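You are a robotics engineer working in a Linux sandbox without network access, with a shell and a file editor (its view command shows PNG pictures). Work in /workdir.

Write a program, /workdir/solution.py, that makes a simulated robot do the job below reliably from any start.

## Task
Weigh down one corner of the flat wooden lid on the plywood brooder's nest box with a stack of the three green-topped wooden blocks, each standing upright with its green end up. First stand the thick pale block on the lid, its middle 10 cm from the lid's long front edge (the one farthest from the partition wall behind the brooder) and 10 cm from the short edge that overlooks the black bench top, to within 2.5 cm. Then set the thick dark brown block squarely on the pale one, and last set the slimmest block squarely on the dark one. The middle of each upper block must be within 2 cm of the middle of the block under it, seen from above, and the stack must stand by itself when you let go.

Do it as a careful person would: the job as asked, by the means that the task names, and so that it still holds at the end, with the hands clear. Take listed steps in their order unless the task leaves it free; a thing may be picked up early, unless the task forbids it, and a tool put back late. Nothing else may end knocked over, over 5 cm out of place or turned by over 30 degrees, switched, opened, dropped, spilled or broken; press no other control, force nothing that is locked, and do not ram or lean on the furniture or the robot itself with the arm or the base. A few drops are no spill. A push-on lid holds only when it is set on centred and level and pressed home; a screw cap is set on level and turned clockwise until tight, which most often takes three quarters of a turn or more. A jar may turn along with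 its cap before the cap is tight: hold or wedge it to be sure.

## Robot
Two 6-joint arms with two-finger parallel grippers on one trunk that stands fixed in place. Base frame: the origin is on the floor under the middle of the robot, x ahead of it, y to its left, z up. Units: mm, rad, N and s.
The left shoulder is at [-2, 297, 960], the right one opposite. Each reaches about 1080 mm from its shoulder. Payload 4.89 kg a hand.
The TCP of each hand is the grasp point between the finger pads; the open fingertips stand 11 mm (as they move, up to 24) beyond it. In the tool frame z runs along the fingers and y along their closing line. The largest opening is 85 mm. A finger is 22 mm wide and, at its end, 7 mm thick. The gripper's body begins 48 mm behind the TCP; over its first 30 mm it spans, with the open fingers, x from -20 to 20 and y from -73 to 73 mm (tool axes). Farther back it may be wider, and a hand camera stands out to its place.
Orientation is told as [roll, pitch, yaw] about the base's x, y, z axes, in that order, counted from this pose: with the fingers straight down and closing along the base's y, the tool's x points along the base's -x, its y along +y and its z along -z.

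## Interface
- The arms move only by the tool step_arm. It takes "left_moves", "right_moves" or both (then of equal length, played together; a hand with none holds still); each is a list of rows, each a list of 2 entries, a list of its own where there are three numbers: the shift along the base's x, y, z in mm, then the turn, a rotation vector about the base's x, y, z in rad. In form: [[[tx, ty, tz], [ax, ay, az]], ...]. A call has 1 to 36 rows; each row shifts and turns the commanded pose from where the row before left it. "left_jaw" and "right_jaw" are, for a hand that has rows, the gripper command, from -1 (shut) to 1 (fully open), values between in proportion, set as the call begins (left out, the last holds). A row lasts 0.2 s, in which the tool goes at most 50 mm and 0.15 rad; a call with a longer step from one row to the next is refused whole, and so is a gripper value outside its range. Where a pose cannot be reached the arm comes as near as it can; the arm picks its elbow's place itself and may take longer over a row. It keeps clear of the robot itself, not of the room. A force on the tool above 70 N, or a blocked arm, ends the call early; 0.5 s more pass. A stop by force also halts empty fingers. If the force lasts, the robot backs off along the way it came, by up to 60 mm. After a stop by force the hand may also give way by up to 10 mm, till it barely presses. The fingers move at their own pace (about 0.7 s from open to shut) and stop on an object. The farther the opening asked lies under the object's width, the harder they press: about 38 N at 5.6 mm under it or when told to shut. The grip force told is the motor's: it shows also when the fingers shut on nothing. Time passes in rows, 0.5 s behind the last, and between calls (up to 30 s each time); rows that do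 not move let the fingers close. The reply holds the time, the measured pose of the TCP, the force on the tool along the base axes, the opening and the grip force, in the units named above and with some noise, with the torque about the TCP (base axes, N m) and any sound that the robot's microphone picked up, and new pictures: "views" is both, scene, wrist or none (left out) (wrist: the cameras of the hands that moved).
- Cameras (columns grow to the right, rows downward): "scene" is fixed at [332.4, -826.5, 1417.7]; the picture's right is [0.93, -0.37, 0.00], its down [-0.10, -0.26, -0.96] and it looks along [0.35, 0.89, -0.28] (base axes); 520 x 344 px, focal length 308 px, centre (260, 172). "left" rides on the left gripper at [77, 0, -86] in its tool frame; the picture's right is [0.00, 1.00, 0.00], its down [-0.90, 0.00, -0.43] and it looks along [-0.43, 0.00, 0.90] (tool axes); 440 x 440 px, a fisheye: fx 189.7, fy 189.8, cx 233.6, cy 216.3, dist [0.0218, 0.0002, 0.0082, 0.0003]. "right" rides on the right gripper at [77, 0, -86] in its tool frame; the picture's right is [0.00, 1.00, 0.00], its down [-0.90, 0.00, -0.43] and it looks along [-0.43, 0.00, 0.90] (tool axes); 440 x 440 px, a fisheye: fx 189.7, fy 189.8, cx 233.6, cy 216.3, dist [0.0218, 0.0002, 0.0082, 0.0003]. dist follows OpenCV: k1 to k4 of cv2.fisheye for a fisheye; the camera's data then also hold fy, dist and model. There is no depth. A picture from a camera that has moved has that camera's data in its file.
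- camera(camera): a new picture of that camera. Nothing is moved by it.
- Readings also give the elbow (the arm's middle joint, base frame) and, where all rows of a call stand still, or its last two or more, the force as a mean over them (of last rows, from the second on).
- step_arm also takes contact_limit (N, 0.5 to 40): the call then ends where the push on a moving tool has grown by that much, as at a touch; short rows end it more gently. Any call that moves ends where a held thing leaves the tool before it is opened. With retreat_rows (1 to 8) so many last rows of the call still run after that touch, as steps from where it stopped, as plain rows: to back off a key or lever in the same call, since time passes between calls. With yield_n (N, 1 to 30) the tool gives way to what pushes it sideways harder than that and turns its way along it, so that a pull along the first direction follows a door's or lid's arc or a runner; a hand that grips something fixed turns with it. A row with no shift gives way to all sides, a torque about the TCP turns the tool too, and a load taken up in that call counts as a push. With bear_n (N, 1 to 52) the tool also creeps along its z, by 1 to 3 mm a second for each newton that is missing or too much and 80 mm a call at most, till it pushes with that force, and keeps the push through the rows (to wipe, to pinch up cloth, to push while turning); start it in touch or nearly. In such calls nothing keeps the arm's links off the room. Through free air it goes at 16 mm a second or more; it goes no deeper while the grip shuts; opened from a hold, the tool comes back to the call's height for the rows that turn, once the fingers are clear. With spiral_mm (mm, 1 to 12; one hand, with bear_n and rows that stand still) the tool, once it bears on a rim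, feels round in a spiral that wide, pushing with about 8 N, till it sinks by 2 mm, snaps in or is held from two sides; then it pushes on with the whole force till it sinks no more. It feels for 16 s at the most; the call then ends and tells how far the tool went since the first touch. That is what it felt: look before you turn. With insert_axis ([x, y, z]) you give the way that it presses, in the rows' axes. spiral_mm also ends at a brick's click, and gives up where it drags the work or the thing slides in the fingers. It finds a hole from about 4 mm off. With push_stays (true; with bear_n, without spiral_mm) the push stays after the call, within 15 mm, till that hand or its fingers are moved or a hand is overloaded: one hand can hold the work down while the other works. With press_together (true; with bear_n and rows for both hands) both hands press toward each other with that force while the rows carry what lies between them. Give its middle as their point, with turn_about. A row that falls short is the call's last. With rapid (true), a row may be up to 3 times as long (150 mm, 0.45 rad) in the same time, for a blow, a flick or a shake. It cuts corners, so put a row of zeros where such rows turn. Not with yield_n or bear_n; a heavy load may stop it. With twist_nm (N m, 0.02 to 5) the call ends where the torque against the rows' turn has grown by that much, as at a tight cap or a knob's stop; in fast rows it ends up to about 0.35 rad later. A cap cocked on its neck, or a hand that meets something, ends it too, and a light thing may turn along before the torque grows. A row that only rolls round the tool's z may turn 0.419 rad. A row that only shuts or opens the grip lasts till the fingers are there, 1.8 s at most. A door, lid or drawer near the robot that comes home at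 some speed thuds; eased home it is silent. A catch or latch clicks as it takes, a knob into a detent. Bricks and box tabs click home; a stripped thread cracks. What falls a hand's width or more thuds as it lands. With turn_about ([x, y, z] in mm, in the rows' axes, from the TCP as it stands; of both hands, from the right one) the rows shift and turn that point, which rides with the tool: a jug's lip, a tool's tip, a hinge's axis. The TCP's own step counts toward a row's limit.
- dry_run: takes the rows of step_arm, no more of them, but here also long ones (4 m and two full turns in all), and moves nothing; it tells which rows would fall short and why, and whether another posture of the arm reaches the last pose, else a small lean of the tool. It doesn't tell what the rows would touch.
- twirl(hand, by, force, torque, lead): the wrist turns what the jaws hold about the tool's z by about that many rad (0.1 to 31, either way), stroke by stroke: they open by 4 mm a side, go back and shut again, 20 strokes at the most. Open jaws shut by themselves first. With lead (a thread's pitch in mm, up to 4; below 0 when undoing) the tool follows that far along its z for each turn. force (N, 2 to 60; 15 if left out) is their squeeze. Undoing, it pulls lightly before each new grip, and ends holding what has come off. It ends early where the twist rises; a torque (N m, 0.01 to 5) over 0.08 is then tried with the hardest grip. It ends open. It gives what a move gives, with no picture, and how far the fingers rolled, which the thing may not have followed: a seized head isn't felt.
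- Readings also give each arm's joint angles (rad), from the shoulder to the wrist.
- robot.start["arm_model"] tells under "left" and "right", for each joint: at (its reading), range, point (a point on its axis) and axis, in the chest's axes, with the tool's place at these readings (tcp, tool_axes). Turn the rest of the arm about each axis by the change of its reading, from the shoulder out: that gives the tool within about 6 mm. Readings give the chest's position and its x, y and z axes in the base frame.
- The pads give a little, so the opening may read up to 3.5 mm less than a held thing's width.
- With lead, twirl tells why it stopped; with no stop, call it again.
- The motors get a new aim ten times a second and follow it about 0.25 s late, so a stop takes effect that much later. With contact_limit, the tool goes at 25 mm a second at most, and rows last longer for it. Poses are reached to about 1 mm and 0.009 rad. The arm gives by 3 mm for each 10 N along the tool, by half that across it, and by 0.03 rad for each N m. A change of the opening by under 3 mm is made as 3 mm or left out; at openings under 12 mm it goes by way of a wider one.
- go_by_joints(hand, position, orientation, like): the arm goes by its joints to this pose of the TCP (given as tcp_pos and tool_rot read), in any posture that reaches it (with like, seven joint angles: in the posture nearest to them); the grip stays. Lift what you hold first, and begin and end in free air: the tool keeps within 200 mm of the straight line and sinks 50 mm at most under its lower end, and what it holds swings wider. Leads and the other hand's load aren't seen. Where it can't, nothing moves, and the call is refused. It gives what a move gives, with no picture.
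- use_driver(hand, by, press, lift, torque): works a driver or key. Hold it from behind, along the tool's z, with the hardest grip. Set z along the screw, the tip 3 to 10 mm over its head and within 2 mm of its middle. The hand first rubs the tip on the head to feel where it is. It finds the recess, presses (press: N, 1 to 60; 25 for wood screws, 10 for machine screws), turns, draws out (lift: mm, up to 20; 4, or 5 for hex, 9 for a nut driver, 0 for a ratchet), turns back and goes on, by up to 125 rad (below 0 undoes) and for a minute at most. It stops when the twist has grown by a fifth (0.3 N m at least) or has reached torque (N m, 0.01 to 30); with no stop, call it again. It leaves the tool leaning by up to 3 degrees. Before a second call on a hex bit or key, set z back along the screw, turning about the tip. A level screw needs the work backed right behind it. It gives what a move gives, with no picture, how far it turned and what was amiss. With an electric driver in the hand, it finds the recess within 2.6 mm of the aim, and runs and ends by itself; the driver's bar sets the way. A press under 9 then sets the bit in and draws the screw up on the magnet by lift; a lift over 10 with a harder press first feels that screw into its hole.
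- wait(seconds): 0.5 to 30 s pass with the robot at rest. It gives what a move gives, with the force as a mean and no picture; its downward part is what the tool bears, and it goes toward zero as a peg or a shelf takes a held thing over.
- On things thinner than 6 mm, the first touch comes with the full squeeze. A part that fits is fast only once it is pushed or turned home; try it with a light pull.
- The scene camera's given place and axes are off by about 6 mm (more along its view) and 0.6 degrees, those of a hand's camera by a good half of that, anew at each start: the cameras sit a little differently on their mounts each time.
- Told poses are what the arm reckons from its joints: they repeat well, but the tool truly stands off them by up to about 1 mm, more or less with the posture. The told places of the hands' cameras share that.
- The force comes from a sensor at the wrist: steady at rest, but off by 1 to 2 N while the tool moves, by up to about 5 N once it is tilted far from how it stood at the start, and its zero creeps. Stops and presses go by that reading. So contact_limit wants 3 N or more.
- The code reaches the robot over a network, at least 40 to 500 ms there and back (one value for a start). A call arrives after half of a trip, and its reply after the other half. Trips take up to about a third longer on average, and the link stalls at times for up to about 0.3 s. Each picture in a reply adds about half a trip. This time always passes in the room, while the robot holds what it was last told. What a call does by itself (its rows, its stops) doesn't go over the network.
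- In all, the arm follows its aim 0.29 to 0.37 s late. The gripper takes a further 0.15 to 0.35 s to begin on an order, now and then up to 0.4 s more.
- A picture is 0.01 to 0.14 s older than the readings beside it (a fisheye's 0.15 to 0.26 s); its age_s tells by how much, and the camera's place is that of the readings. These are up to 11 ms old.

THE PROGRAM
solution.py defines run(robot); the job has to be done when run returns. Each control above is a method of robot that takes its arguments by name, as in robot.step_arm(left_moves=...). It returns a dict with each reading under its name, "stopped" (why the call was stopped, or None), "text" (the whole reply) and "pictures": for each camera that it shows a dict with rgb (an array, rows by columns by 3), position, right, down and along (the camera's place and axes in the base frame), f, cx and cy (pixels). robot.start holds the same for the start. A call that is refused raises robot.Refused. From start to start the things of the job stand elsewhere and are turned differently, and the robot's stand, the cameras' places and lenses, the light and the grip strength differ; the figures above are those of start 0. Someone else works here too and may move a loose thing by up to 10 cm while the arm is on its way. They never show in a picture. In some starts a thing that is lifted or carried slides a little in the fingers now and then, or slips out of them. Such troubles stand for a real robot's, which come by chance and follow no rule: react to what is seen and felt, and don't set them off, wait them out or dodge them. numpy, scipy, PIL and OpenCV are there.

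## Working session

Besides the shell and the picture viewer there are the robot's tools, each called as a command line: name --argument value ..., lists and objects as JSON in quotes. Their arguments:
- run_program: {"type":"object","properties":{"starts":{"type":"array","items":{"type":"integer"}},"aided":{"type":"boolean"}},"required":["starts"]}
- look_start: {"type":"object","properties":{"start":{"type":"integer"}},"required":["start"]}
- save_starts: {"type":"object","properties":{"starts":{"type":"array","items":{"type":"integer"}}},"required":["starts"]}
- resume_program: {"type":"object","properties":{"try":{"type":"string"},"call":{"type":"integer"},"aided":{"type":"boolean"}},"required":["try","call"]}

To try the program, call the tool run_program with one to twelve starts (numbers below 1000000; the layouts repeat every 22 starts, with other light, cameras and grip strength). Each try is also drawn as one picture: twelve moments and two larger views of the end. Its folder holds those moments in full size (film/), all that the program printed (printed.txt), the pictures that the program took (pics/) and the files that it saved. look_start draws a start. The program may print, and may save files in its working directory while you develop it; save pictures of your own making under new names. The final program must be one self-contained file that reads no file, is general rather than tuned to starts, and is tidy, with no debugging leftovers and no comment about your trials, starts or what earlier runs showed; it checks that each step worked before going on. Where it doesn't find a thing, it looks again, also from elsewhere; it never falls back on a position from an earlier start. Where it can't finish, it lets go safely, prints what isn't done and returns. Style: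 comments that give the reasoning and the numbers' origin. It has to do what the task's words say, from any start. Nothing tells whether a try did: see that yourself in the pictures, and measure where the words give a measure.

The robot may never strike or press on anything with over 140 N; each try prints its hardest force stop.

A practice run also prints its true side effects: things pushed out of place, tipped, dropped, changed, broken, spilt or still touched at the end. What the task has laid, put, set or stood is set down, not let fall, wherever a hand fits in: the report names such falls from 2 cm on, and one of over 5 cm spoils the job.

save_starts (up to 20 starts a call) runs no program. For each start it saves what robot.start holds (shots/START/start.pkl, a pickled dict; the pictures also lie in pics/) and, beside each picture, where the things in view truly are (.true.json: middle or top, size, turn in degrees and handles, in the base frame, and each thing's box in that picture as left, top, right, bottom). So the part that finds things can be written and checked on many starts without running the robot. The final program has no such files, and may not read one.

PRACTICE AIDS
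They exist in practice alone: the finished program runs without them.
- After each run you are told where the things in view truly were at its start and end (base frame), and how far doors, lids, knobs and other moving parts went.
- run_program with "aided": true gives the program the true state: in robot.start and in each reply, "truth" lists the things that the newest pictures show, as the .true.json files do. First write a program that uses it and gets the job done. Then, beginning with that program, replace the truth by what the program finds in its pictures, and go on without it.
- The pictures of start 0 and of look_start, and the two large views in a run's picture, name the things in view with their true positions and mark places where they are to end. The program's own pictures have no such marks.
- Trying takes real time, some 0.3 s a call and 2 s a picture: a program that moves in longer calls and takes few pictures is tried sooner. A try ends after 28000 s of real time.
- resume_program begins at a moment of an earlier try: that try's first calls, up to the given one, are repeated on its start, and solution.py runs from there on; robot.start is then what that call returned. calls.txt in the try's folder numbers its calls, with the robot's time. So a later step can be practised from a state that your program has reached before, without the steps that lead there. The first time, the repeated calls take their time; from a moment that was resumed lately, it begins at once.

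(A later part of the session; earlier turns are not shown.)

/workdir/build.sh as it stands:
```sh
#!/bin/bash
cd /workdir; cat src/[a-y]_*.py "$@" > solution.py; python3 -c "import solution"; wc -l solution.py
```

```bash
cd /workdir && cat src/d_job.py; cat dev/wrap.py dev/drop.py
```

```text
# ------------------------------------------------------------------------------------------------
# The job
# ------------------------------------------------------------------------------------------------

MOST_SETBACKS = 9  # three for each block
OPEN, SHUT = 1.0, -1.0
TOUCH = 5.0  # N: above the 1 to 2 N by which the sensor errs while the tool moves

# Where the hands look from: a place in the lid's frame, the yaw they face and their tilt (degrees).
PARK = {"left": ((-100, -160, 170), 90, 20), "right": ((600, 200, 160), 180, 15)}
CORNER_LOOKOUT = (-60, -20, 150), 90, 20
BENCH_LOOKOUTS = [((220, 20, 80), 90, 25), ((170, 185, -100), 90, 15), ((380, 185, -100), 90, 15),
                  ((400, 50, -100), 90, 15), ((160, 50, -100), 90, 15), ((275, 240, -110), 90, 25)]
LID_LOOKOUTS = [((100, 120, 200), 150, 45), ((-50, -70, 260), 110, 45), ((-230, -70, 160), 110, 40)]


class Setback(Exception):
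    """A step didn't work."""


class Hand:
    def __init__(self, robot, side):
        self.robot, self.side = robot, side
        self.load = None  # the block in the fingers, in the tool's frame
        self.mount_offset = np.zeros(3)
        self.read(robot.start)

    def read(self, reply):
        turn = Rotation.from_euler("xyz", reply[f"{self.side}_tool_rot"]).as_matrix()
        self.tool = Pose(np.array(reply[f"{self.side}_tcp_pos"], float), turn @ END_OVER_END)
        self.opening = reply[f"{self.side}_opening"]

    def look(self, reply=None):
        reply = reply or self.robot.camera(camera=self.side)
        view = View(reply["pictures"][self.side], self.tool, self.opening)
        view.remount(self.mount_offset)
        return view

    def step(self, goal, shares, **options):
        """Goes straight to the goal in rows of these shares. Returns why it stopped, if it did."""
        shift, turn = goal.pos - self.tool.pos, turn_between(self.tool, goal)
        rows = [[(share * shift).tolist(), (share * turn).tolist()] for share in shares / np.sum(shares)]
        try:
            reply = self.robot.step_arm(**{f"{self.side}_moves": rows}, **options)
        except self.robot.Refused as why:
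            raise Setback(f"a move was refused: {why}") from why
        self.read(reply)
        return reply["stopped"]

    def rows_to(self, goal, row_length):
        turn = np.linalg.norm(turn_between(self.tool, goal))
        return int(max(np.linalg.norm(goal.pos - self.tool.pos) / row_length, turn / 0.11)) + 1

    def move(self, goal):
        """Through free air, gathering and losing speed over four rows; at half speed with a load."""
        count = min(self.rows_to(goal, 20 if self.load else 40) + 3, 36)
        ramp = np.minimum(np.arange(1, count + 1), 4)
        stopped = self.step(goal, np.minimum(ramp, ramp[::-1]))
        if stopped or np.linalg.norm(goal.pos - self.tool.pos) > 6:
            raise Setback(stopped or f"the {self.side} hand fell short")

    def feel(self, goal, row_length=5.0):
        """Slowly toward the goal. Returns whether a touch ended the move."""
        return bool(self.step(goal, np.ones(min(self.rows_to(goal, row_length), 36)), contact_limit=TOUCH))

    def set_jaws(self, command):
        self.step(self.tool, np.ones(1), **{f"{self.side}_jaw": command})

    def has_load(self):
        # The pads give by up to 3.5 mm; a block caught askew reads too wide.
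        return self.load is not None and -4 < self.opening - self.load.width < 3

    def check_load(self):
        """Sees how the load sits now. Returns how far it has slid since the last look."""
        if not self.has_load():
            raise Setback("the block has left the fingers")
        before = self.load
        seen = find_held(self.look(), replace(before, pose=self.tool @ before.pose))
        if seen:
            self.load = replace(seen, pose=self.tool.inverse() @ seen.pose)
        return np.linalg.norm(self.load.middle - before.middle)


class Job:
    """The left arm, on the nest box's side, looks and stacks; the right one helps on the bench."""

    def __init__(self, robot):
        self.robot = robot
        self.hands = {side: Hand(robot, side) for side in SHOULDERS}
        self.lid = None
        self.site = None  # the foot of the stack
        self.blocks = {}  # by name, where each was last seen or left
        self.missing = set(SIZES)
        self.doubted = []

    def others(self, name):
        return [block for other, block in self.blocks.items() if other != name]

    def room(self, hand, carried=None):
        return Room(hand.side, self.lid, self.others(carried), self.hands[OTHER[hand.side]].tool)

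    def lookout(self, place, yaw, tilt):
        return self.lid @ Pose(np.array(place, float), tool_axes(heading(np.radians(yaw)), tilt))

    def travel(self, hand, goal):
        """Takes the empty hand to the goal. Returns False, without moving, if there is no way."""
        path = self.room(hand).route(hand.tool, goal)
        for pose in path or []:
            hand.move(pose)
        return path is not None

    def park(self, side):
        hand, park = self.hands[side], self.lookout(*PARK[side])
        if np.linalg.norm(hand.tool.pos - park.pos) > 10 and not self.travel(hand, park):
            raise Setback(f"the {side} arm can't get out of the way")

    # Finding things

    def survey(self):
        """Finds the lid from above, then measures it and the cameras' mounts from closer by."""
        left, right = self.hands.values()
        views = {hand: [hand.look(self.robot.start)] for hand in (left, right)}
        for ahead, yaw in ((500, 0.0), (420, 0.4), (560, -0.3)):
            # Higher than the hands start, so over all furniture, and looking in from both sides.
            right.move(Pose(np.array([ahead - 30, -220, 1490]), tool_axes(heading(yaw + 0.5), 30)))
            left.move(Pose(np.array([ahead + 20, 220, 1490]), tool_axes(heading(yaw - 0.3), 30)))
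            for hand in views:
                views[hand].append(hand.look())
            self.lid = find_lid([views[left][-1], views[right][-1]])
            if self.lid:
                break
        else:
            raise Setback("the nest box isn't to be seen")
        for hand, lookout in ((left, CORNER_LOOKOUT), (right, PARK["right"]), (left, BENCH_LOOKOUTS[0])):
            if self.travel(hand, self.lookout(*lookout)):
                views[hand].append(hand.look())
        for hand in views:
            hand.mount_offset = find_mount_offset(views[hand])
            for view in views[hand]:
                view.remount(hand.mount_offset)
        self.lid = fit_lid(views[left][1:], self.lid) or self.lid
        self.site = choose_site(self.room(left))

    def inspect(self, name):
        """Measures a block from close by. If two looks don't show it there, it counts as missing."""
        self.park("right")
        hand, block = self.hands["left"], self.blocks[name]
        reached = (pose for pose in self.room(hand).viewpoints(block) if self.travel(hand, pose))
        for widely, _ in zip((False, True), reached):
            found = locate(hand.look(), block, widely)
            if found:
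                self.blocks[name] = found
                return True
        self.missing.add(name)
        return False

    def search(self):
        """Looks for the missing blocks, from one lookout after another, on the bench and the lid."""
        self.park("right")
        hand, brightness = self.hands["left"], {}
        for surface, lookouts in ((BENCH_TOP, BENCH_LOOKOUTS), (LID_TOP, LID_LOOKOUTS)):
            views = []
            for lookout in lookouts:
                if not self.missing or not self.travel(hand, self.lookout(*lookout)):
                    continue
                views.append(hand.look())
                # Without its green top to go by, a block's outline has to agree in three pictures.
                finders = [find_standing, find_fallen] if len(views) >= 3 else [find_standing]
                for find, name in itertools.product(finders, SIZES):
                    known = [block for other, block in self.blocks.items() if other not in self.missing]
                    if name in self.missing and (found := find(views, self.lid, surface, SIZES[name], known)):
                        self.blocks[name], brightness[name] = found, side_brightness(views, found)
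                        self.missing.remove(name)
        if self.missing:
            raise Setback(f"not to be seen: the {' and the '.join(sorted(self.missing))} block")
        # The thick blocks differ too little in size to be told apart by that.
        if brightness.get("pale", np.inf) < brightness.get("dark", 0):
            self.blocks.update(pale=self.blocks["dark"].resized(*SIZES["pale"]),
                               dark=self.blocks["pale"].resized(*SIZES["dark"]))

    def look_round(self):
        """Finds all blocks afresh. One that bears another hides its top, but that one vouches for it."""
        tops = []
        for name in sorted(self.blocks.keys() - self.missing, key=lambda name: -self.blocks[name].middle[2]):
            if any(apart(top, self.blocks[name].middle) < 40 for top in tops) or self.inspect(name):
                tops.append(self.blocks[name].middle)
        self.search()

    def doubt(self, hand, name):
        """A glance has missed a block. That calls for a proper look, but only once for each sight."""
        sight = np.concatenate([hand.tool.pos, self.blocks[name].middle])
        if all(np.abs(sight - earlier).max() > 6 for earlier in self.doubted):
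            self.doubted.append(sight)
            raise Setback(f"the {name} block seems to have been moved")

    # Moving blocks

    def take(self, hand, name, block, grip):
        tool = block.pose @ grip
        if not self.travel(hand, self.room(hand).raised(stood_off(tool))):
            raise Setback(f"there is no way to the {name} block")
        # A block may be moved at any time, so the hand looks before each stretch and goes by feel.
        for pose in (stood_off(tool), tool):
            if not still_there(hand.look(), block):
                self.doubt(hand, name)
            if hand.feel(pose):
                raise Setback(f"the hand met something on its way to the {name} block")
        hand.set_jaws(SHUT)
        hand.load = replace(block, pose=grip.inverse())
        if not hand.has_load():
            raise Setback(f"the fingers haven't shut squarely on the {name} block")

    def carry(self, hand, room, target, grip):
        """Lifts the load and brings it over a target on the bench, or beside one on the lid."""
        hand.move(room.raised(hand.tool))
        hand.check_load()
        for _ in range(4):
            leaving = room.leaving_pose(hand.load, target, grip)
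            # With under 15 mm left above the pads, the next slide could drop it on the stack.
            insecure = on_lid(self.lid, target) and hand.load.pose.inverse().pos[2] > -15
            if insecure or room.gap(leaving.shifted(HOVER * UP)) == -np.inf:
                raise Setback("the block has slid too far in the fingers")
            path = room.route(hand.tool, room.entry(leaving), hand.load)
            if path is None:
                raise Setback("there is no way for the block")
            for pose in path:
                hand.move(pose)
                if hand.check_load() > 10:
                    break  # the rest of the way is planned anew
            else:
                return
        raise Setback("the block keeps sliding")

    def put(self, hand, name, target, grip):
        self.carry(hand, self.room(hand, name), target, grip)
        for other, base in self.blocks.items():
            if other != name and np.linalg.norm(base.pose.pos - target.underside) < 10:
                seen = locate(hand.look(), base)
                if not seen or apart(seen.middle, base.middle) > 8:
                    self.doubt(hand, other)
        room = self.room(hand, name)
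        self.blocks[name] = target
        if on_lid(self.lid, target):
            hand.move(room.raised(room.leaving_pose(hand.load, target, grip)))
            hand.check_load()
        leaving = room.leaving_pose(hand.load, target, grip)
        hand.feel(leaving.shifted(min(HOVER, hand.tool.pos[2] - leaving.pos[2]) * UP))
        # Heights from pictures are good to 4 mm; a touch much sooner than that has to come twice.
        for _ in range(2):
            if not hand.feel(leaving.shifted(-10 * UP), row_length=1.5):
                raise Setback(f"there is nothing under the {name} block")
            if hand.tool.pos[2] < leaving.pos[2] + 8:
                break
        hand.set_jaws(OPEN)
        hand.load = None
        hand.move(stood_off(hand.tool))

    def transfer(self, name, move):
        hand = self.hands[move.room.side]
        self.park(OTHER[hand.side])
        self.take(hand, name, move.source, move.grip)
        try:
            self.put(hand, name, move.target, move.grip)
        except Setback:
            if hand.has_load():
                self.put(hand, name, move.source, move.grip)
            raise
        if not self.inspect(name):
            raise Setback(f"the {name} block hasn't stayed where it was set")

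    def let_go(self):
        """Leaves both hands open and clear. What one still pinches is lowered till it rests."""
        for hand in self.hands.values():
            hand.load = None
            if hand.opening < 82:
                hand.set_jaws(SHUT)
                if hand.opening > 10:
                    hand.feel(hand.tool.shifted((self.lid.pos[2] + BENCH - hand.tool.pos[2]) * UP))
                else:  # the fingers could push over what fell if they opened beside it
                    hand.feel(self.room(hand).raised(hand.tool))
                hand.set_jaws(OPEN)
            if self.room(hand).distance(hand.tool.pos) < 100:
                if self.room(hand).gap(stood_off(hand.tool)) > 0:
                    hand.feel(stood_off(hand.tool))
                hand.feel(self.room(hand).raised(hand.tool))

    # The stack

    def next_goal(self):
        """The blocks that aren't yet stacked, in their order, and where the first of them belongs."""
        todo, base = list(SIZES), self.site
        while todo:
            block = self.blocks[todo[0]]
            goal = replace(block, pose=base.shifted(block.length * UP))
            # Of the task's 25 and 20 mm, 8 are left for the pictures' error; squarely is 10 degrees.
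            near = np.linalg.norm(block.pose.pos - goal.pose.pos) < (17 if todo[0] == "pale" else 12)
            square = todo[0] == "pale" or np.abs(block.pose.axes[:, 0] @ base.axes).max() > np.cos(np.radians(10))
            if not (block.upright and near and square):
                return todo, goal
            todo, base = todo[1:], block.pose
        return [], None

    def choices(self, todo, goal):
        """Which block to move next and where it may go, best first."""
        def spots(name):
            return bench_spots(self.lid, self.blocks[name], self.others(name), standing=True)

        strays = [name for name in todo if on_lid(self.lid, self.blocks[name])]
        if strays and strays != todo[:1]:  # what is on the lid out of turn goes back, from the top down
            highest = max(strays, key=lambda name: self.blocks[name].middle[2])
            yield highest, spots(highest)
            return
        yield todo[0], [goal]
        place = self.blocks[todo[0]].middle
        for name in todo[1:]:  # a neighbour within the hand's length may be what hems it in
            if apart(self.blocks[name].middle, place) < 200:
                yield name, [spot for spot in spots(name) if apart(spot.middle, place) > 110
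                             and apart(spot.middle, self.blocks[name].middle) > 40]

    def advance(self, todo, goal):
        for name, goals in self.choices(todo, goal):
            if not self.inspect(name):
                raise Setback(f"the {name} block isn't where it was")
            rooms = [Room(side, self.lid, self.others(name), self.lookout(*PARK[OTHER[side]])) for side in self.hands]
            move = plan(rooms, self.blocks[name], self.others(name), goals)
            if move:
                self.transfer(name, move)
                return
        raise Setback("no grip reaches the next block")

    def stack(self):
        """Works from what is seen, not from a list of steps, so that any setback is made good."""
        in_doubt, setbacks = True, 0
        for _ in range(30):
            try:
                if in_doubt:
                    self.let_go()
                    self.look_round()
                    in_doubt = False
                todo, goal = self.next_goal()
                if not todo:
                    return
                self.advance(todo, goal)
            except Setback as why:
                in_doubt, setbacks = True, setbacks + 1
                if setbacks > MOST_SETBACKS:
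                    raise
                print(f"Looking again: {why}.")
        raise Setback("the blocks don't stay where they are set")


def run(robot):
    job = Job(robot)
    try:
        job.survey()
        job.stack()
        print("Done: the pale, the dark and the slim block stand stacked on the lid's corner.")
    except Setback as why:
        if job.lid:
            with contextlib.suppress(Setback):
                job.let_go()
        todo = list(SIZES) if len(job.blocks) < len(SIZES) else job.next_goal()[0] or sorted(job.missing)
        print(f"Not done ({why}). Still to be stacked: {', '.join(todo)}.")

# ---------------- development wrapper ----------------
import pickle,builtins,inspect as _ins,time as _time,traceback
np.set_printoptions(precision=1,suppress=True,linewidth=220,floatmode='fixed',sign=' ')
def dlog(*a):
    with open('log.txt','a') as f: builtins.print(*a,file=f)
def print(*a):
    dlog('>>>>',*a);builtins.print(*a)
_T={};_LOG=[];_J=[];_N=dict(pale='ash turning blank',dark='walnut turning blank',slim='beech turning blank');_S={'n':0}
def _tl():
    l=_T['nest box lid'];d=np.array(_T[_N['slim']]['centre'])-np.array(l['centre'])
    ax=upright_axes(np.arctan2(d[1],d[0])+np.arctan2(19.5,627));c=np.array(l['centre'])+ax@(237.5,-198.5,0);c[2]=l['foot_top_z'][0]+13
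    return Pose(c,ax)
class _Rob:
    def __init__(s,r): s.r=r;s.start=r.start;s.Refused=r.Refused;s.note(r.start)
    def note(s,rep):
        for t in rep.get('truth') or []: _T[t['name']]=t
        if 'TL' not in _S and 'nest box lid' in _T and _N['slim'] in _T: _S['TL']=_tl()
        return rep
    def camera(s,camera):
        rep=s.note(s.r.camera(camera=camera));h=_J[0].hands[camera];tag=_ins.stack()[2].function
        _LOG.append(dict(tag=tag,cam=camera,pic=dict(rep['pictures'][camera]),truth=dict(_T),tool=(h.tool.pos,h.tool.axes),opening=h.opening,off=h.mount_offset,
            lid=_J[0].lid and (_J[0].lid.pos,_J[0].lid.axes),blocks={n:(b.pose.pos,b.pose.axes) for n,b in _J[0].blocks.items()},missing=set(_J[0].missing),load=h.load and (h.load.pose.pos,h.load.pose.axes,h.load.width,h.load.length)))
        dlog('  pic',len(_LOG)-1,tag);return rep
    def step_arm(s,**k):
        rep=s.note(s.r.step_arm(**k));h='left' if 'left_moves' in k else 'right';L=_J[0].lid;p=np.array(rep[h+'_tcp_pos'])
        extra=[x for x in rep if x not in s.start and 'joints allow' not in x and 'mean' not in x and not x.startswith('stopped')]
        dlog('/'.join(f.function for f in _ins.stack()[4:1:-1]),h[0],rep['t'],np.round(L.to_local(p) if L else p),(rep['stopped'] or '')[11:70],'F',rep[h+'_wrist_force'],'o',rep[h+'_opening'],extra or '')
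        return rep
def _desc(b):
    if b is None: return None
    L=_J[0].lid;n=[k for k in SIZES if SIZES[k][0]==b.width][0];o=f'{n} {L.to_local(b.middle)} z{L.axes.T@b.pose.axes[:,2]}'
    if _N[n] in _T:
        t=_T[_N[n]];a=b.pose.axes[:,0 if abs(b.pose.axes[2,0])<.7 else 1]
        o+=f" err {(b.middle-t['centre'])@L.axes} dyaw {(np.degrees(np.arctan2(a[1],a[0]))-t['yaw']+45)%90-45:.1f} tilt {np.degrees(np.arccos(np.clip(b.pose.axes[2,2],-1,1))):.0f}/{t['tilt']}"
    return o
def _wrap(name):
    f=globals()[name]
    def g(*a,**k):
        t0=_time.time();r=f(*a,**k);dt=round(_time.time()-t0,1)
        if name=='plan': dlog('  plan',dt,r and (r.room.side,'tilt',round(np.degrees(np.arctan2(r.grip.axes[0,2],-r.grip.axes[2,2]))),r.grip.pos,_J[0].lid.to_local(r.target.middle),_J[0].lid.axes.T@r.target.pose.axes[:,2]))
        elif name=='still_there': b,q=fit_block([a[0]],a[1]);dlog('  still',r,round(q,2),(b.middle-a[1].middle)@_J[0].lid.axes,_desc(b))
        elif name=='fit_outline': _S['q']=r[1]
        elif name=='fit_lid': dlog('  lid',round(_S['q'],2),r and 'TL' in _S and (_S['TL'].to_local(r.at(-100,100,0)),np.degrees(turn_between(_S['TL'],r))))
        elif name=='find_mount_offset': dlog('  mount',round(_S['q'],2),r)
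        else: dlog('  '+name,dt,'q%.2f'%_S['q'],_desc(r))
        return r
    globals()[name]=g
for _n in ('plan','locate','still_there','find_held','find_standing','find_fallen','fit_outline','fit_lid','find_mount_offset'): _wrap(_n)
_init=Job.__init__
def _i(s,r): _J.append(s);_init(s,r)
Job.__init__=_i
_run=run
def run(robot):
    _S['rng']=np.random.default_rng(int(np.asarray(robot.start['pictures']['left']['rgb']).sum()))
    try: _run(_Rob(robot))
    except Exception: dlog(traceback.format_exc());raise
    finally: pickle.dump(_LOG,open('log.pkl','wb'))

_dropped=set();_carry=Job.carry
def _c(s,hand,room,target,grip):
    w=hand.load.width;rng=_S['rng']
    if w not in _dropped and on_lid(s.lid,target):
        _dropped.add(w);hand.move(hand.tool.shifted(130*UP))
        for _ in range(200):
            mid=s.lid.at(rng.uniform(120,330),rng.uniform(190,290),BENCH+rng.uniform(140,200))
            ax=Rotation.from_rotvec(heading(rng.uniform(0,6.28))*rng.uniform(.65,.9)).as_matrix()@upright_axes(rng.uniform(-.6,.6))@hand.tool.axes
            P=Pose(mid-ax@hand.load.middle,ax)
            if room.gaps(*sweep(hand.tool,P),hand.load).min()>12 and all(apart(mid,b.middle)>110 for b in s.blocks.values() if b.width!=w):
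                hand.move(P);break
        hand.set_jaws(OPEN);dlog('DROP',w);hand.set_jaws(SHUT)
        raise Setback('test drop')
    return _carry(s,hand,room,target,grip)
Job.carry=_c
def print(*a): dlog('>>>>',*a)
```

```bash
cd /workdir && cat src/b_vision.py; cat dev/lib.py dev/data.py dev/lay.py dev/show.sh
```

```text
# ------------------------------------------------------------------------------------------------
# Pictures: everything is found by laying an outline of known shape on the edges in the pictures
# ------------------------------------------------------------------------------------------------

BRIGHTER, DARKER, ANY_COLOUR = 1, -1, 0  # how the inside of an outline differs from its outside
CLEAR_STEP = 12.0  # a step of so many grey levels stands well above the cameras' grain


class View:
    """One picture of a hand's fisheye camera, with the hand's pose and opening at the time."""

    def __init__(self, picture, tool, opening):
        self.told = Pose(np.array(picture["position"], float),
                         np.column_stack([picture[k] for k in ("right", "down", "along")]))
        self.pose, self.tool, self.opening = self.told, tool, opening
        self.focal = np.array([picture["f"], picture["fy"]])
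        self.centre = np.array([picture["cx"], picture["cy"]])
        # OpenCV's fisheye model as a table, so that it can be read both ways.
        self.angles = np.linspace(0, 1.6, 161)
        self.radii = self.angles * np.polyval([*picture["dist"][::-1], 1], self.angles ** 2)
        self.rgb = cv2.GaussianBlur(np.asarray(picture["rgb"], np.float32), (0, 0), 0.7)

    def remount(self, offset):
        """Puts the camera where it truly sits: `offset` (tool axes) from its told place."""
        self.pose = self.told.shifted(self.tool.axes @ offset)

    def showing(self, grey):
        """The same view with a grey picture in place of its own."""
        view = copy.copy(self)
        view.rgb = np.dstack([grey] * 3)
        return view

    def project(self, points):
        local = self.pose.to_local(points)
        aside = np.hypot(local[..., 0], local[..., 1]) + 1e-9
        radius = np.interp(np.arctan2(aside, local[..., 2]), self.angles, self.radii)
        return self.centre + self.focal * local[..., :2] * (radius / aside)[..., None]

    def on_level(self, pixels, height):
        """Where the pixels' rays meet a level plane under the camera (far off if they rise)."""
        flat = (pixels - self.centre) / self.focal
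        angle = np.interp(np.linalg.norm(flat, axis=-1, keepdims=True), self.radii, self.angles)
        rays = np.concatenate([unit(flat) * np.sin(angle), np.cos(angle)], -1) @ self.pose.axes.T
        return self.pose.pos + rays * (height - self.pose.pos[2]) / np.minimum(rays[..., 2:], -1e-3)

    def colours(self, pixels):
        flat = pixels.reshape(-1, 2).astype(np.float32)
        sheet = np.resize(flat, (len(flat) // 1024 + 1, 1024, 2))  # remap takes no long rows
        found = cv2.remap(self.rgb, sheet, None, cv2.INTER_LINEAR)
        return found.reshape(-1, 3)[:len(flat)].reshape(*pixels.shape[:-1], 3)

    def sees(self, points):
        """Which points lie inside the lens's 63 degree circle and not behind the gripper."""
        local = self.pose.to_local(points)
        seen = local[..., 2] > np.cos(np.radians(63)) * np.linalg.norm(local, axis=-1)
        if self.opening is None:
            return seen
        eye = self.tool.to_local(self.pose.pos)
        ray = self.tool.to_local(points) - eye
        pad = self.opening / 2
        for x in (15, -15):  # the gripper's two flat sides: palm, pad and outer link
            share = (x - eye[0]) / np.minimum(ray[..., 0], -1e-6)
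            y, z = np.abs(eye[1] + share * ray[..., 1]), eye[2] + share * ray[..., 2]
            front = np.interp(y, [pad - 25, pad - 3, pad - 2, pad + 10, pad + 11, 75, 90],
                              [-52, -22, 15, 15, -8, -20, -100])
            seen &= (share > 1) | (z > front)
        return seen


def rectangle(centre, a, b, spacing):
    """Outline of a face with half sides a and b that looks along a x b.

    An outline is an array (3, n, 3): points on the edges, the same 1 mm along their edge, and the
    same 1 mm into the face. Corners are left out, as blur rounds them.
    """
    centre, a, b = (np.array(v, float) for v in (centre, a, b))
    sides = []
    for out, along in ((a, b), (b, -a), (-a, -b), (-b, a)):
        count = int(2 * np.linalg.norm(along) / spacing) + 1
        points = centre + out + np.linspace(-0.88, 0.88, count)[:, None] * along
        sides.append(np.stack([points, points + unit(along), points - unit(out)]))
    return np.concatenate(sides, 1)


def cuboid(centre, half_sides, spacing):
    half = np.diag(half_sides)
    return np.concatenate([rectangle(centre + s * half[k], s * half[k - 2], half[k - 1], spacing)
                           for k in range(3) for s in (1, -1)], 1)


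def top_outline(block, spacing):
    return rectangle((0, 0, 0), (block.width / 2, 0, 0), (0, block.width / 2, 0), spacing)


def block_outline(block, spacing):
    half = block.width / 2
    return cuboid((0, 0, -block.length / 2), (half, half, block.length / 2), spacing)


def nudged(outline, nudge):
    """The outline under one or many nudges: each a shift followed by a rotation vector."""
    turn = Rotation.from_rotvec(nudge[..., 3:]).as_matrix()
    return np.einsum("...ij,knj->k...ni", turn, outline, optimize=True) + nudge[..., None, :3]


def nudge_pose(nudge):
    return Pose(nudge[:3], Rotation.from_rotvec(nudge[3:]).as_matrix())


def edge_pixels(view, outline):
    """An outline's pixels, their inward normals, and which belong to faces that the camera sees."""
    pixels, onward, inward = view.project(outline)
    along = unit(onward - pixels)
    normals = np.stack([along[..., 1], -along[..., 0]], -1)
    facing = np.sum(normals * (inward - pixels), -1) > 0
    return pixels, normals, facing & view.sees(outline[0])


def contrast(difference, colour):
    if colour == ANY_COLOUR:
        return np.linalg.norm(difference, axis=-1) / 2
    return colour * difference.mean(-1)


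def vote(step):
    """A step's vote for an edge. It levels off, so that one glaring edge can't outvote the rest."""
    return step / (np.abs(step) + CLEAR_STEP)


def search_outline(views, outline, pose, colour, **ranges):
    """The pose on a grid round `pose` (ranges x, y, z, rx, ry, rz in its axes) with most votes."""
    axes = [ranges.get(name, [0.0]) for name in ("x", "y", "z", "rx", "ry", "rz")]
    nudges = np.array(list(itertools.product(*axes)))
    placed = pose.to_base(nudged(outline, nudges))
    votes, voters = 0.0, 10.0  # ten blank votes keep a mostly hidden outline from winning
    for view in views:
        pixels, normals, seen = edge_pixels(view, placed)
        step = view.colours(pixels + 1.5 * normals) - view.colours(pixels - 1.5 * normals)
        votes, voters = votes + np.sum(seen * vote(contrast(step, colour)), -1), voters + seen.sum(-1)
    return pose @ nudge_pose(nudges[np.argmax(votes / voters)])


def fit_outline(views, outline, pose, colour, spread, reaches=(4, 2)):
    """Draws the outline onto the strongest edges within `reaches` pixels, one reach after another.

    `spread` tells for each part of a nudge how far it may be off (0: not at all). Returns the
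    pose and its quality: the share of the visible points that end within a pixel of an edge.
    """
    spread = np.array(spread, float)
    state = np.zeros(6)

    def misses(state):
        points = pose.to_base(nudged(outline[:1], state * spread))[0]
        return np.concatenate([np.sum((view.project(points[seen]) - edge) * normals, -1)
                               for view, seen, edge, normals in matches])

    def residuals(state):
        miss = misses(state)  # far misses are other things' edges and count for little
        return np.concatenate([weights * miss / (1 + (4 * miss / reach) ** 2) ** 0.4, state])

    for reach in reaches:
        offsets = np.arange(-reach - 1, reach + 1.1, 0.25)
        matches, weights = [], []
        for view in views:
            pixels, normals, seen = edge_pixels(view, pose.to_base(nudged(outline, state * spread)))
            pixels, normals = pixels[seen], normals[seen]
            across = view.colours(pixels[:, None] + offsets[:, None] * normals[:, None])
            steps = contrast(across[:, 8:] - across[:, :-8], colour)  # over two pixels
            best = steps.argmax(1)
            matches.append((view, seen, pixels + offsets[best + 4, None] * normals, normals))
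            is_peak = (best > 0) & (best < steps.shape[1] - 1)
            weights.append(is_peak * np.clip(steps.max(1) / CLEAR_STEP, 0, 1))
        weights = np.concatenate(weights)
        if len(weights) < 20:
            return pose, 0.0
        state = least_squares(residuals, state, xtol=1e-3, ftol=1e-4).x
    return pose @ nudge_pose(state * spread), np.mean((weights > 0.3) & (np.abs(misses(state)) < 1))


def find_rectangles(views, centre, radius, size, pitch, colour, allowed=lambda points: True):
    """Level rectangles of a size at centre's height: the best for each yaw, as (votes, pose)."""
    ticks = np.arange(-radius, radius, pitch)
    grid = np.stack([*np.meshgrid(ticks, ticks, indexing="ij"), np.zeros((len(ticks),) * 2)], -1)
    half = np.round(np.array(size) / 2 / pitch).astype(int)
    found = []
    for yaw in np.arange(0, np.pi, 2 / half.max()):  # corners move two cells from yaw to yaw
        points = Pose(centre, upright_axes(yaw)).to_base(grid)
        edges = np.zeros((2, *grid.shape[:2]), np.float32)
        for view in views:
            flat, seen = view.colours(view.project(points)), view.sees(points)
            for k in range(2):
                step = contrast(np.roll(flat, -1, k) - np.roll(flat, 1, k), colour)
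                edges[k] += seen * vote(step / 2) / len(views)
        votes = 0.0
        for k, window in enumerate(((2 * half[1] + 1, 1), (1, 2 * half[0] + 1))):
            side = cv2.blur(edges[k], window)
            # Into the rectangle a signed step rises on the near side and falls on the far one.
            far = np.roll(side, -half[k], k) * (1 if colour == ANY_COLOUR else -1)
            votes = votes + (np.roll(side, half[k], k) + far) / 4
        votes = np.where(allowed(points), votes, -1)
        inner = np.s_[half[0] + 1:-half[0] - 1, half[1] + 1:-half[1] - 1]
        best = np.unravel_index(votes[inner].argmax(), votes[inner].shape)
        found.append((votes[inner][best], Pose(points[inner][best], upright_axes(yaw))))
    return sorted(found, key=lambda f: -f[0])


def find_mount_offset(views):
    """How far a hand's camera sits from its told place, from where it sees the open fingertips.

    The told place is several mm off, and a thick block leaves only 6 mm beside each finger.
    """
    view = copy.copy(views[-1])
    view.pose, view.opening = view.told, None
    view.rgb = np.max([v.rgb for v in views], 0)  # only the fingers stay dark in all pictures
    # The tips are 22 x 7 mm, 85 mm apart and end 11 mm beyond the TCP; glare eats 0.5 mm of them.
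    tips = np.concatenate([cuboid((0, y, -8), (10.5, 3, 18), 2) for y in (46, -46)], 1)
    tips = tips[:, tips[0, :, 2] > -10]
    grid = np.arange(-14, 15, 2.0)
    tool = search_outline([view], tips, view.tool, DARKER, x=grid, y=grid, z=grid)
    tool, quality = fit_outline([view], tips, tool, DARKER, (5, 5, 5, 0, 0, 0))
    return -view.tool.to_local(tool.pos) if quality > 0.4 else np.zeros(3)


BOX_TOP = rectangle((-LID_SIZE[0] / 2, LID_SIZE[1] / 2, 0), (LID_SIZE[0] / 2 + RIM, 0, 0),
                    (0, LID_SIZE[1] / 2 + RIM, 0), 8)


def fit_lid(views, lid):
    """The lid's frame, from the two bright edges of the nest box that meet at its corner."""
    near = BOX_TOP[:, (BOX_TOP[0, :, 0] > 0) | (BOX_TOP[0, :, 1] < 0)]
    lid, quality = fit_outline(views, near, lid, BRIGHTER, (20, 20, 20, 0, 0, 0.1), (8, 4, 2))
    return lid if quality > 0.5 else None


def find_lid(views):
    """Looks for the nest box's lit top within the arms' reach, between the chest and the hands."""
    found = [find_rectangles(views, np.array([800.0, 150.0, height]), 700, LID_SIZE + 2 * RIM, 10,
                             BRIGHTER)[0] for height in range(1100, 1320, 20)]
    top = max(found, key=lambda f: f[0])[1]
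    if top.axes[:, 1] @ top.pos < 0:  # the robot stands in front, so the wall is away from it
        top = top @ Pose(np.zeros(3), upright_axes(np.pi))
    return fit_lid(views, Pose(top.at(LID_SIZE[0] / 2, -LID_SIZE[1] / 2, 0), top.axes))


def green_patches(view, height):
    """The middle of each block-sized green patch, were it level at that height."""
    red, green, blue = np.moveaxis(cv2.GaussianBlur(view.rgb, (0, 0), 1), -1, 0)
    # The paint's green is 1.12 times the mean of its red and blue, in warm light as in cold.
    mask = (green > 0.525 * (red + blue) + 1) & (green > 0.97 * red)
    mask = cv2.morphologyEx(mask.astype(np.uint8), cv2.MORPH_OPEN, np.ones((3, 3), np.uint8))
    patches = []
    for contour in cv2.findContours(mask, cv2.RETR_EXTERNAL, cv2.CHAIN_APPROX_NONE)[0]:
        moments = cv2.moments(view.on_level(contour[:, 0], height)[:, None, :2].astype(np.float32))
        area = moments["m00"]
        if 30 ** 2 < area < 130 ** 2:
            patches.append(np.array([moments["m10"] / area, moments["m01"] / area, height]))
    return patches


def green_share(view, block):
    """How much of a standing block's top looks painted; no wood has as much green as red."""
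    ticks = np.linspace(-0.36, 0.36, 5) * block.width
    points = np.array([block.pose.at(x, y, 0) for x in ticks for y in ticks])
    colours = view.colours(view.project(points))[view.sees(points)]
    return np.sum(colours[:, 1] > 0.96 * colours[:, 0]) / max(len(colours), 1)


def around(span, step):
    return np.arange(-span, span + step / 2, step)


def best_of(fits, least):
    """Of some (result, quality) pairs the best result, or None if none has the least quality."""
    return max([(None, least), *fits], key=lambda fit: fit[1])[0]


def fit_block(views, block, yaws=(0.0,)):
    """A resting block within 12 mm of its supposed place, by all its edges; and the fit's quality."""
    middle = Pose(block.middle, np.eye(3))
    inner = middle.inverse() @ block.pose
    middle = search_outline(views, inner.to_base(block_outline(block, 9)), middle, ANY_COLOUR,
                            x=around(12, 2), y=around(12, 2), z=around(4, 2), rz=yaws)
    middle, quality = fit_outline(views, inner.to_base(block_outline(block, 3)), middle, ANY_COLOUR,
                                  (5, 5, 3, 0, 0, 0.1), (3, 2))
    return replace(block, pose=middle @ inner), quality


def fit_top(view, block, span, turn):
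    """A standing block within `span` mm and `turn` degrees, by its green top; and the quality."""
    # The paint has 1.1 times as much green as red, wood and bench 0.7 to 0.85 times. The second
    # term holds down wood that is so bright that it fades toward white.
    red, green = view.rgb[..., 0], view.rgb[..., 1]
    paint = [view.showing(np.maximum(np.minimum(green - 0.85 * red, 3 * (green - red) + 20), -5))]
    pose = search_outline(paint, top_outline(block, 8), block.pose, BRIGHTER,
                          x=around(span, 3), y=around(span, 3), rz=np.radians(around(turn, 5)))
    pose, quality = fit_outline(paint, top_outline(block, 3), pose, BRIGHTER, (10, 10, 1, 0, 0, 0.2), (5, 3))
    block = replace(block, pose=pose)
    return block, quality * green_share(view, block)


def locate(view, block, widely=False):
    """The block as measured from close by, or None if it isn't near its supposed place."""
    if block.upright:
        span, turn = (36, 45) if widely else (24, 10)  # past 36 mm it would have left the stack
        fits = [fit_block([view], guess) for guess in (block, fit_top(view, block, span, turn)[0])]
        return best_of([fit for fit in fits if green_share(view, fit[0]) > 0.8], 0.6)
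    return best_of([fit_block([view], block, np.radians(around(12 if widely else 4, 4)))], 0.55)


def still_there(view, block):
    """Whether the block is where the fingers expect it, to the room that they have beside it."""
    seen, quality = fit_block([view], block)
    return quality > 0.5 and apart(seen.middle, block.middle) < 6


def find_standing(views, lid, surface, size, others):
    """A block of that size that stands green end up on the surface, besides the `others`; or None."""
    area, height = surface
    view = views[-1]
    places = [place for place in green_patches(view, lid.pos[2] + height + size[1])
              if within(area, lid.to_local(place)) and all(apart(place, b.pose.pos) > 40 for b in others)]
    return best_of([fit_top(view, Block(Pose(place, np.eye(3)), *size), 12, 45) for place in places], 0.65)


def green_band(views, block):
    """How much greener the block's last 3 mm and its end face look than the wood next to them."""
    gains = [0.0]
    for view, k in itertools.product(views, range(4)):
        face = block.turned(k).pose
        if unit(view.pose.pos - face.at(block.width / 2, 0, 0)) @ face.axes[:, 0] > 0.2:
            points = np.array([[face.at(block.width / 2, y * block.width, z) for y in around(0.4, 0.05)]
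                               for z in (0, -1.5, -3, -12)])
            if view.sees(points).all():
                colours = view.colours(view.project(points)).mean(1)
                greenness = colours[:, 1] / (colours[:, 0] + 5)
                gains.append(greenness[:3].max() - greenness[3])
    return np.mean(gains)


def find_fallen(views, lid, surface, size, others):
    """A block of that size on its side or on its green end, besides the `others`; or None."""
    (area, floor), (width, length) = surface, size
    radius = np.linalg.norm(np.subtract(*area)) / 2 + length / 2
    guesses = []
    for height in (width, length):
        centre = lid.at(*np.mean(area, 0), floor + height)
        tops = find_rectangles(views, centre, radius, (width + length - height, width), 3, ANY_COLOUR,
                               lambda p: within(area, lid.to_local(p))
                               & np.all([apart(p, b.middle) > 45 for b in others], axis=0))
        for _, top in tops[:5]:
            yaw = np.arctan2(top.axes[1, 0], top.axes[0, 0])
            axes = lying_axes(yaw) if height == width else top.axes @ END_OVER_END
            guesses.append(Block(Pose(top.pos - height / 2 * UP + length / 2 * axes[:, 2], axes), *size))
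    block, quality = max((fit_block(views, guess) for guess in guesses), key=lambda fit: fit[1])
    if abs(block.pose.axes[2, 2]) < 0.5:
        turned = replace(block, pose=block.pose @ Pose(-length * UP, END_OVER_END))
        block = max(block, turned, key=lambda b: green_band(views, b))
    return block if quality > 0.5 else None


def side_brightness(views, block):
    """How light the block's wood is on its upright faces, which all get much the same light."""
    levels = []
    for view, k in itertools.product(views, range(4)):
        face = block.turned(k).pose
        points = np.array([face.at(block.width / 2, y, z) for y in (-15, 0, 15) for z in (-20, -35, -50)])
        if abs(face.axes[2, 0]) < 0.5 and unit(view.pose.pos - points[4]) @ face.axes[:, 0] > 0.25:
            levels.extend(view.colours(view.project(points))[view.sees(points), 1])
    return np.median(levels) if levels else np.nan


def find_held(view, block):
    """The block in the fingers, which may have slid down and swung about the pads; or None."""
    across = view.tool.axes[:, 1]
    ahead = unit(np.cross(across, UP))
    pads = Pose(view.tool.pos, np.column_stack([ahead, across, np.cross(ahead, across)]))
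    held = pads.inverse() @ block.pose
    whole = held.to_base(block_outline(replace(block, width=block.width - 0.7), 2))  # glare narrows it

    def free_part(pose):
        """The edges in sight, less those beside the pads, which the fingers' own outline would draw."""
        placed = pose.to_base(whole)
        x, y, _ = view.tool.to_local(placed[0]).T
        return whole[:, edge_pixels(view, placed)[2] & ((x > 24) | (np.abs(y) < block.width / 2 - 8))]

    outline = free_part(pads)
    if outline.shape[1] < 30:
        return None
    # In a picture of how unlike the block's wood each pixel is, edges in the background vanish.
    pixels, normals, _ = edge_pixels(view, pads.to_base(outline))
    wood = np.median(view.colours(pixels + 12 * normals), 0)
    unlike = view.showing(np.minimum(np.linalg.norm(view.rgb - wood, axis=-1), 30))
    fits = []
    for picture, colour in ((unlike, DARKER), (view, ANY_COLOUR)):
        moved = search_outline([picture], outline, pads, colour, z=np.arange(-66, 8.0), ry=np.radians(around(16, 2)))
        drift = 0.3 + np.linalg.norm(moved.pos - pads.pos) / 10  # a long slide isn't quite straight
        fits.append(fit_outline([view], free_part(moved), moved, ANY_COLOUR,
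                                (drift, 1, 10, 0.005, 0.06, 0.005), (4, 2)))
    moved = best_of(fits, 0.5)
    return moved and replace(block, pose=moved @ held)


import glob,sys,types
src=''.join(open(f).read() for f in sorted(glob.glob('/workdir/src/[a-y]_*.py')))
exec(compile(src,'all','exec'))
from data import *
from common import frame
np.set_printoptions(precision=1,suppress=True,linewidth=220,floatmode='fixed',sign=' ')
NAMES=['ash turning blank','walnut turning blank','beech turning blank']
def true_lid(T):
    c,u,v=frame(T);c[2]-=3;return Pose(c,np.column_stack([u,v,UP]))
TSIZES=dict(zip(NAMES,((72,103),(70,108),(54,101))))
def true_block(t):
    p=np.array(t['centre']);p[2]=t['foot_top_z'][1]
    return Block(Pose(p,upright_axes(np.radians(t['yaw']))),*TSIZES[t['name']])
def mkview(e,off=None):
    V=View(e['pic'],Pose(*e['tool']),e['opening'])
    if off is not None:V.remount(off[e['cam']])
    return V
def offsets(L):
    return {c:find_mount_offset([mkview(e) for e in L[:5] if e['cam']==c]) for c in('left','right')}
def draw(V,outline,scale=3,im=None,col=(255,0,255)):
    if im is None: im=cv2.resize((255*(np.clip(V.rgb,0,255)/255)**.6).astype(np.uint8),None,fx=scale,fy=scale,interpolation=cv2.INTER_CUBIC)
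    if outline is None: return im
    p,n,seen=edge_pixels(V,outline)
    for a in p[seen]: cv2.circle(im,tuple(np.round((a+.5)*scale-.5).astype(int).tolist()),1 if scale>2 else 0,col,-1)
    return im
SHORT=dict(zip(('pale','dark','slim'),NAMES))
def view(e):
    V=mkview(e);V.remount(e['off']);return V
def eblock(e,n): return Block(Pose(*e['blocks'][n]),*SIZES[n])
Q=[0]
_fo=fit_outline
def fit_outline(*a,**k):
    r=_fo(*a,**k);Q.append(r[1]);return r
import pickle,glob,numpy as np,cv2
def log(run): return pickle.load(open(f'/workdir/runs/{run}/log.pkl','rb'))
RUNS=[f'004_start{i}' for i in range(12)]+[f'005_start{i}' for i in range(12,24)]
RUNS6=[f'006_start{i}' for i in (1,6,14,16,18,20,22)]
RUNS7=[f'007_start{i}' for i in (1,6,8,12,14,16,18,20,22)]
def mont(out,ims,cols,labels=None,scale=1):
    ims=[cv2.resize(i,None,fx=scale,fy=scale,interpolation=cv2.INTER_CUBIC) for i in ims]
    ims=[np.dstack([i]*3) if i.ndim==2 else i for i in ims]
    H=max(i.shape[0] for i in ims);W=max(i.shape[1] for i in ims)
    rows=-(-len(ims)//cols);M=np.zeros((H*rows,W*cols,3),np.uint8)
    for k,i in enumerate(ims):
        i=np.ascontiguousarray(i[:,:,::-1])
        if labels: cv2.putText(i,str(labels[k]),(4,16),0,.5,(0,255,255),1)
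        M[k//cols*H:k//cols*H+i.shape[0],k%cols*W:k%cols*W+i.shape[1]]=i
    cv2.imwrite('/workdir/v/'+out,M)
def runs(*p): return [x.split('/')[-2] for q in p for x in sorted(glob.glob(f'/workdir/runs/{q}*/log.pkl'))]
from lib import *
import os
if not os.path.exists('/workdir/dev/lay.pkl'): pickle.dump([log(r)[0]['truth'] for r in RUNS[:22]],open('/workdir/dev/lay.pkl','wb'))
LAY=pickle.load(open('/workdir/dev/lay.pkl','rb'))
class J(Job):
    def __init__(s,lid): s.lid=lid
#!/bin/bash
# show.sh run pattern before after [max]
grep -v '^  pic' /workdir/runs/$1/log.txt | grep -m ${5:-9} -B$3 -A$4 "$2" | sed -e 's/  */ /g' -e 's/(left hand)//' -e 's/\.0\b//g' -e 's/z\[ 0 0 1\] //' -e 's/^[a-z_<>]*\///' | cut -c1-125
```

```bash
cd /workdir && ./build.sh dev/wrap.py && cat dev/common.py | head -40 && cat dev/t11.py dev/t16.py
```

```text
1253 solution.py
import pickle,json,glob,numpy as np
def load(i):
    s=pickle.load(open(f'/workdir/shots/{i}/start.pkl','rb'))
    T={}
    for f in glob.glob(f'/workdir/shots/{i}/pics/*.true.json'):
        for t in json.load(open(f))['things']: T[t['name']]=t
    return s,T
def frame(T):
    l=T['nest box lid']
    d=np.array(T['beech turning blank']['centre'])-np.array(l['centre'])
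    a=np.arctan2(d[1],d[0])+np.arctan2(19.5,627)
    u=np.array([np.cos(a),np.sin(a),0]);v=np.array([-np.sin(a),np.cos(a),0])
    c=np.array(l['centre'])+237.5*u-198.5*v; c[2]=l['foot_top_z'][0]+16
    return c,u,v
import cv2
Z=np.array([0,0,1.])
def pic(path):
    j=json.load(open(path.replace('.png','.json')));j={k:(np.array(v) if isinstance(v,list) else v) for k,v in j.items()}
    j['rgb']=cv2.imread(path)[:,:,::-1].copy();return j
def proj(p,X):
    d=(X-p['position'])@np.array([p['right'],p['down'],p['along']]).T
    if 'dist' in p:
        r=np.hypot(d[...,0],d[...,1])+1e-9;t=np.arctan2(r,d[...,2]);k=p['dist']
        td=t*(1+k[0]*t**2+k[1]*t**4+k[2]*t**6+k[3]*t**8)
        return np.stack([p['f']*td*d[...,0]/r+p['cx'],p['fy']*td*d[...,1]/r+p['cy']],-1)
    return np.stack([p['f']*d[...,0]/d[...,2]+p['cx'],p['f']*d[...,1]/d[...,2]+p['cy']],-1)
def ortho(p,o,a,b,ra,rb,res=1.,grid=50,gamma=.6):
    A,B=np.meshgrid(np.arange(*ra,res),np.arange(*rb,res))
    uv=proj(p,o+A[...,None]*a+B[...,None]*b).astype(np.float32)
    im=cv2.remap(p['rgb'][:,:,::-1].copy(),uv[...,0],uv[...,1],cv2.INTER_CUBIC)
    im=(255*(im/255.)**gamma).astype(np.uint8)
    for x in range(-1000,1000,grid):
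        i=int((x-ra[0])/res);j=int((x-rb[0])/res)
        if 0<=i<im.shape[1]: im[::4,i]=(255,255,0);cv2.putText(im,str(x),(i,10),0,.35,(0,255,255))
        if 0<=j<im.shape[0]: im[j,::4]=(255,255,0);cv2.putText(im,str(x),(0,j),0,.35,(0,255,255))
    return im
from lib import *
import time
class J(Job):
    def __init__(s): pass
for r in RUNS[:22]:
    L=log(r);T=L[0]['truth'];lid=true_lid(T);B=[true_block(T[n]) for n in NAMES];j=J();j.lid=lid;t0=time.time()
    P={s:j.lookout(*PARK[s]) for s in PARK};out=[]
    room=Room('left',lid,B,P['right']);site=choose_site(room);out.append('%.2f'%(turn_between(lid,site)[2]-np.pi/2))
    s1l=Pose(np.array([520,220,1490.]),tool_axes(heading(-.3),30));s1r=Pose(np.array([470,-220,1490.]),tool_axes(heading(.5),30));C=j.lookout(*CORNER_LOOKOUT)
    n=lambda p:'X' if p is None else str(len(p))
    cur=j.lookout(*BENCH_LOOKOUTS[0])
    out.append(n(Room('left',lid,[],s1r).route(s1l,C))+n(Room('right',lid,[],C).route(s1r,P['right']))+n(room.route(C,cur)))
    out.append('B'+''.join(n(room.route(cur,j.lookout(*l))) for l in BENCH_LOOKOUTS))
    base=site
    for i,b in enumerate(B):
        goal=replace(b,pose=base.shifted(b.length*UP));O=[x for x in B if x is not b]
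        room=Room('left',lid,B,P['right']);vp=list(room.viewpoints(b));o=str(len(vp))+':'+n(room.route(cur,vp[0]))
        m=plan([Room(s,lid,O,P[OTHER[s]]) for s in P],b,O,[goal])
        tool=m.source.pose@m.grip;o+=n(room.route(vp[0],room.raised(stood_off(tool))))
        load=replace(b,pose=m.grip.inverse());lv=m.room.leaving_pose(load,m.target,m.grip);end=m.room.raised(lv)
        p=m.room.route(room.raised(tool),m.room.entry(lv),load);o+=n(p)+str(lid.to_local(p[0].to_base(load.middle))[:2].round().astype(int))
        B[i]=goal;base=goal.pose;room=Room('left',lid,B,P['right']);vp=list(room.viewpoints(goal));cur=vp[0];o+=n(room.route(stood_off(lv),cur))+':'+str(len(vp))
        out.append(o+' %s t%d up%d %d|'%(m.room.side[0],round(np.degrees(np.arccos(-m.grip.axes[2,2]))),end.pos[2]-lv.pos[2],on_lid(lid,m.target)))
        if i==1: out.append('L'+''.join(n(room.route(cur,j.lookout(*l))) for l in LID_LOOKOUTS+[PARK['left']]))
    print(r[9:].ljust(2),*out,round(time.time()-t0,1))
from lib import *
import sys
ims=[];lab=[]
for r in runs(*sys.argv[1:]):
    L=log(r);TL=true_lid(L[0]['truth']);seen=[]
    for i,e in enumerate(L):
        if e['tag']=='search' and abs(TL.to_local(e['tool'][0])[0]-170)<8:
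            for n in e['missing']:
                t=e['truth'][SHORT[n]];p=TL.to_local(np.array(t['centre']))
                if all(np.linalg.norm(p-q)>10 for q in seen):
                    seen.append(p);ims.append(np.ascontiguousarray(draw(view(e),None,1)[::-1,::-1][130:]));lab.append(f"{r[9:]}:{i} {n} {p.round()} {t['tilt']}")
mont('a.png',ims[:12],3,lab)
```

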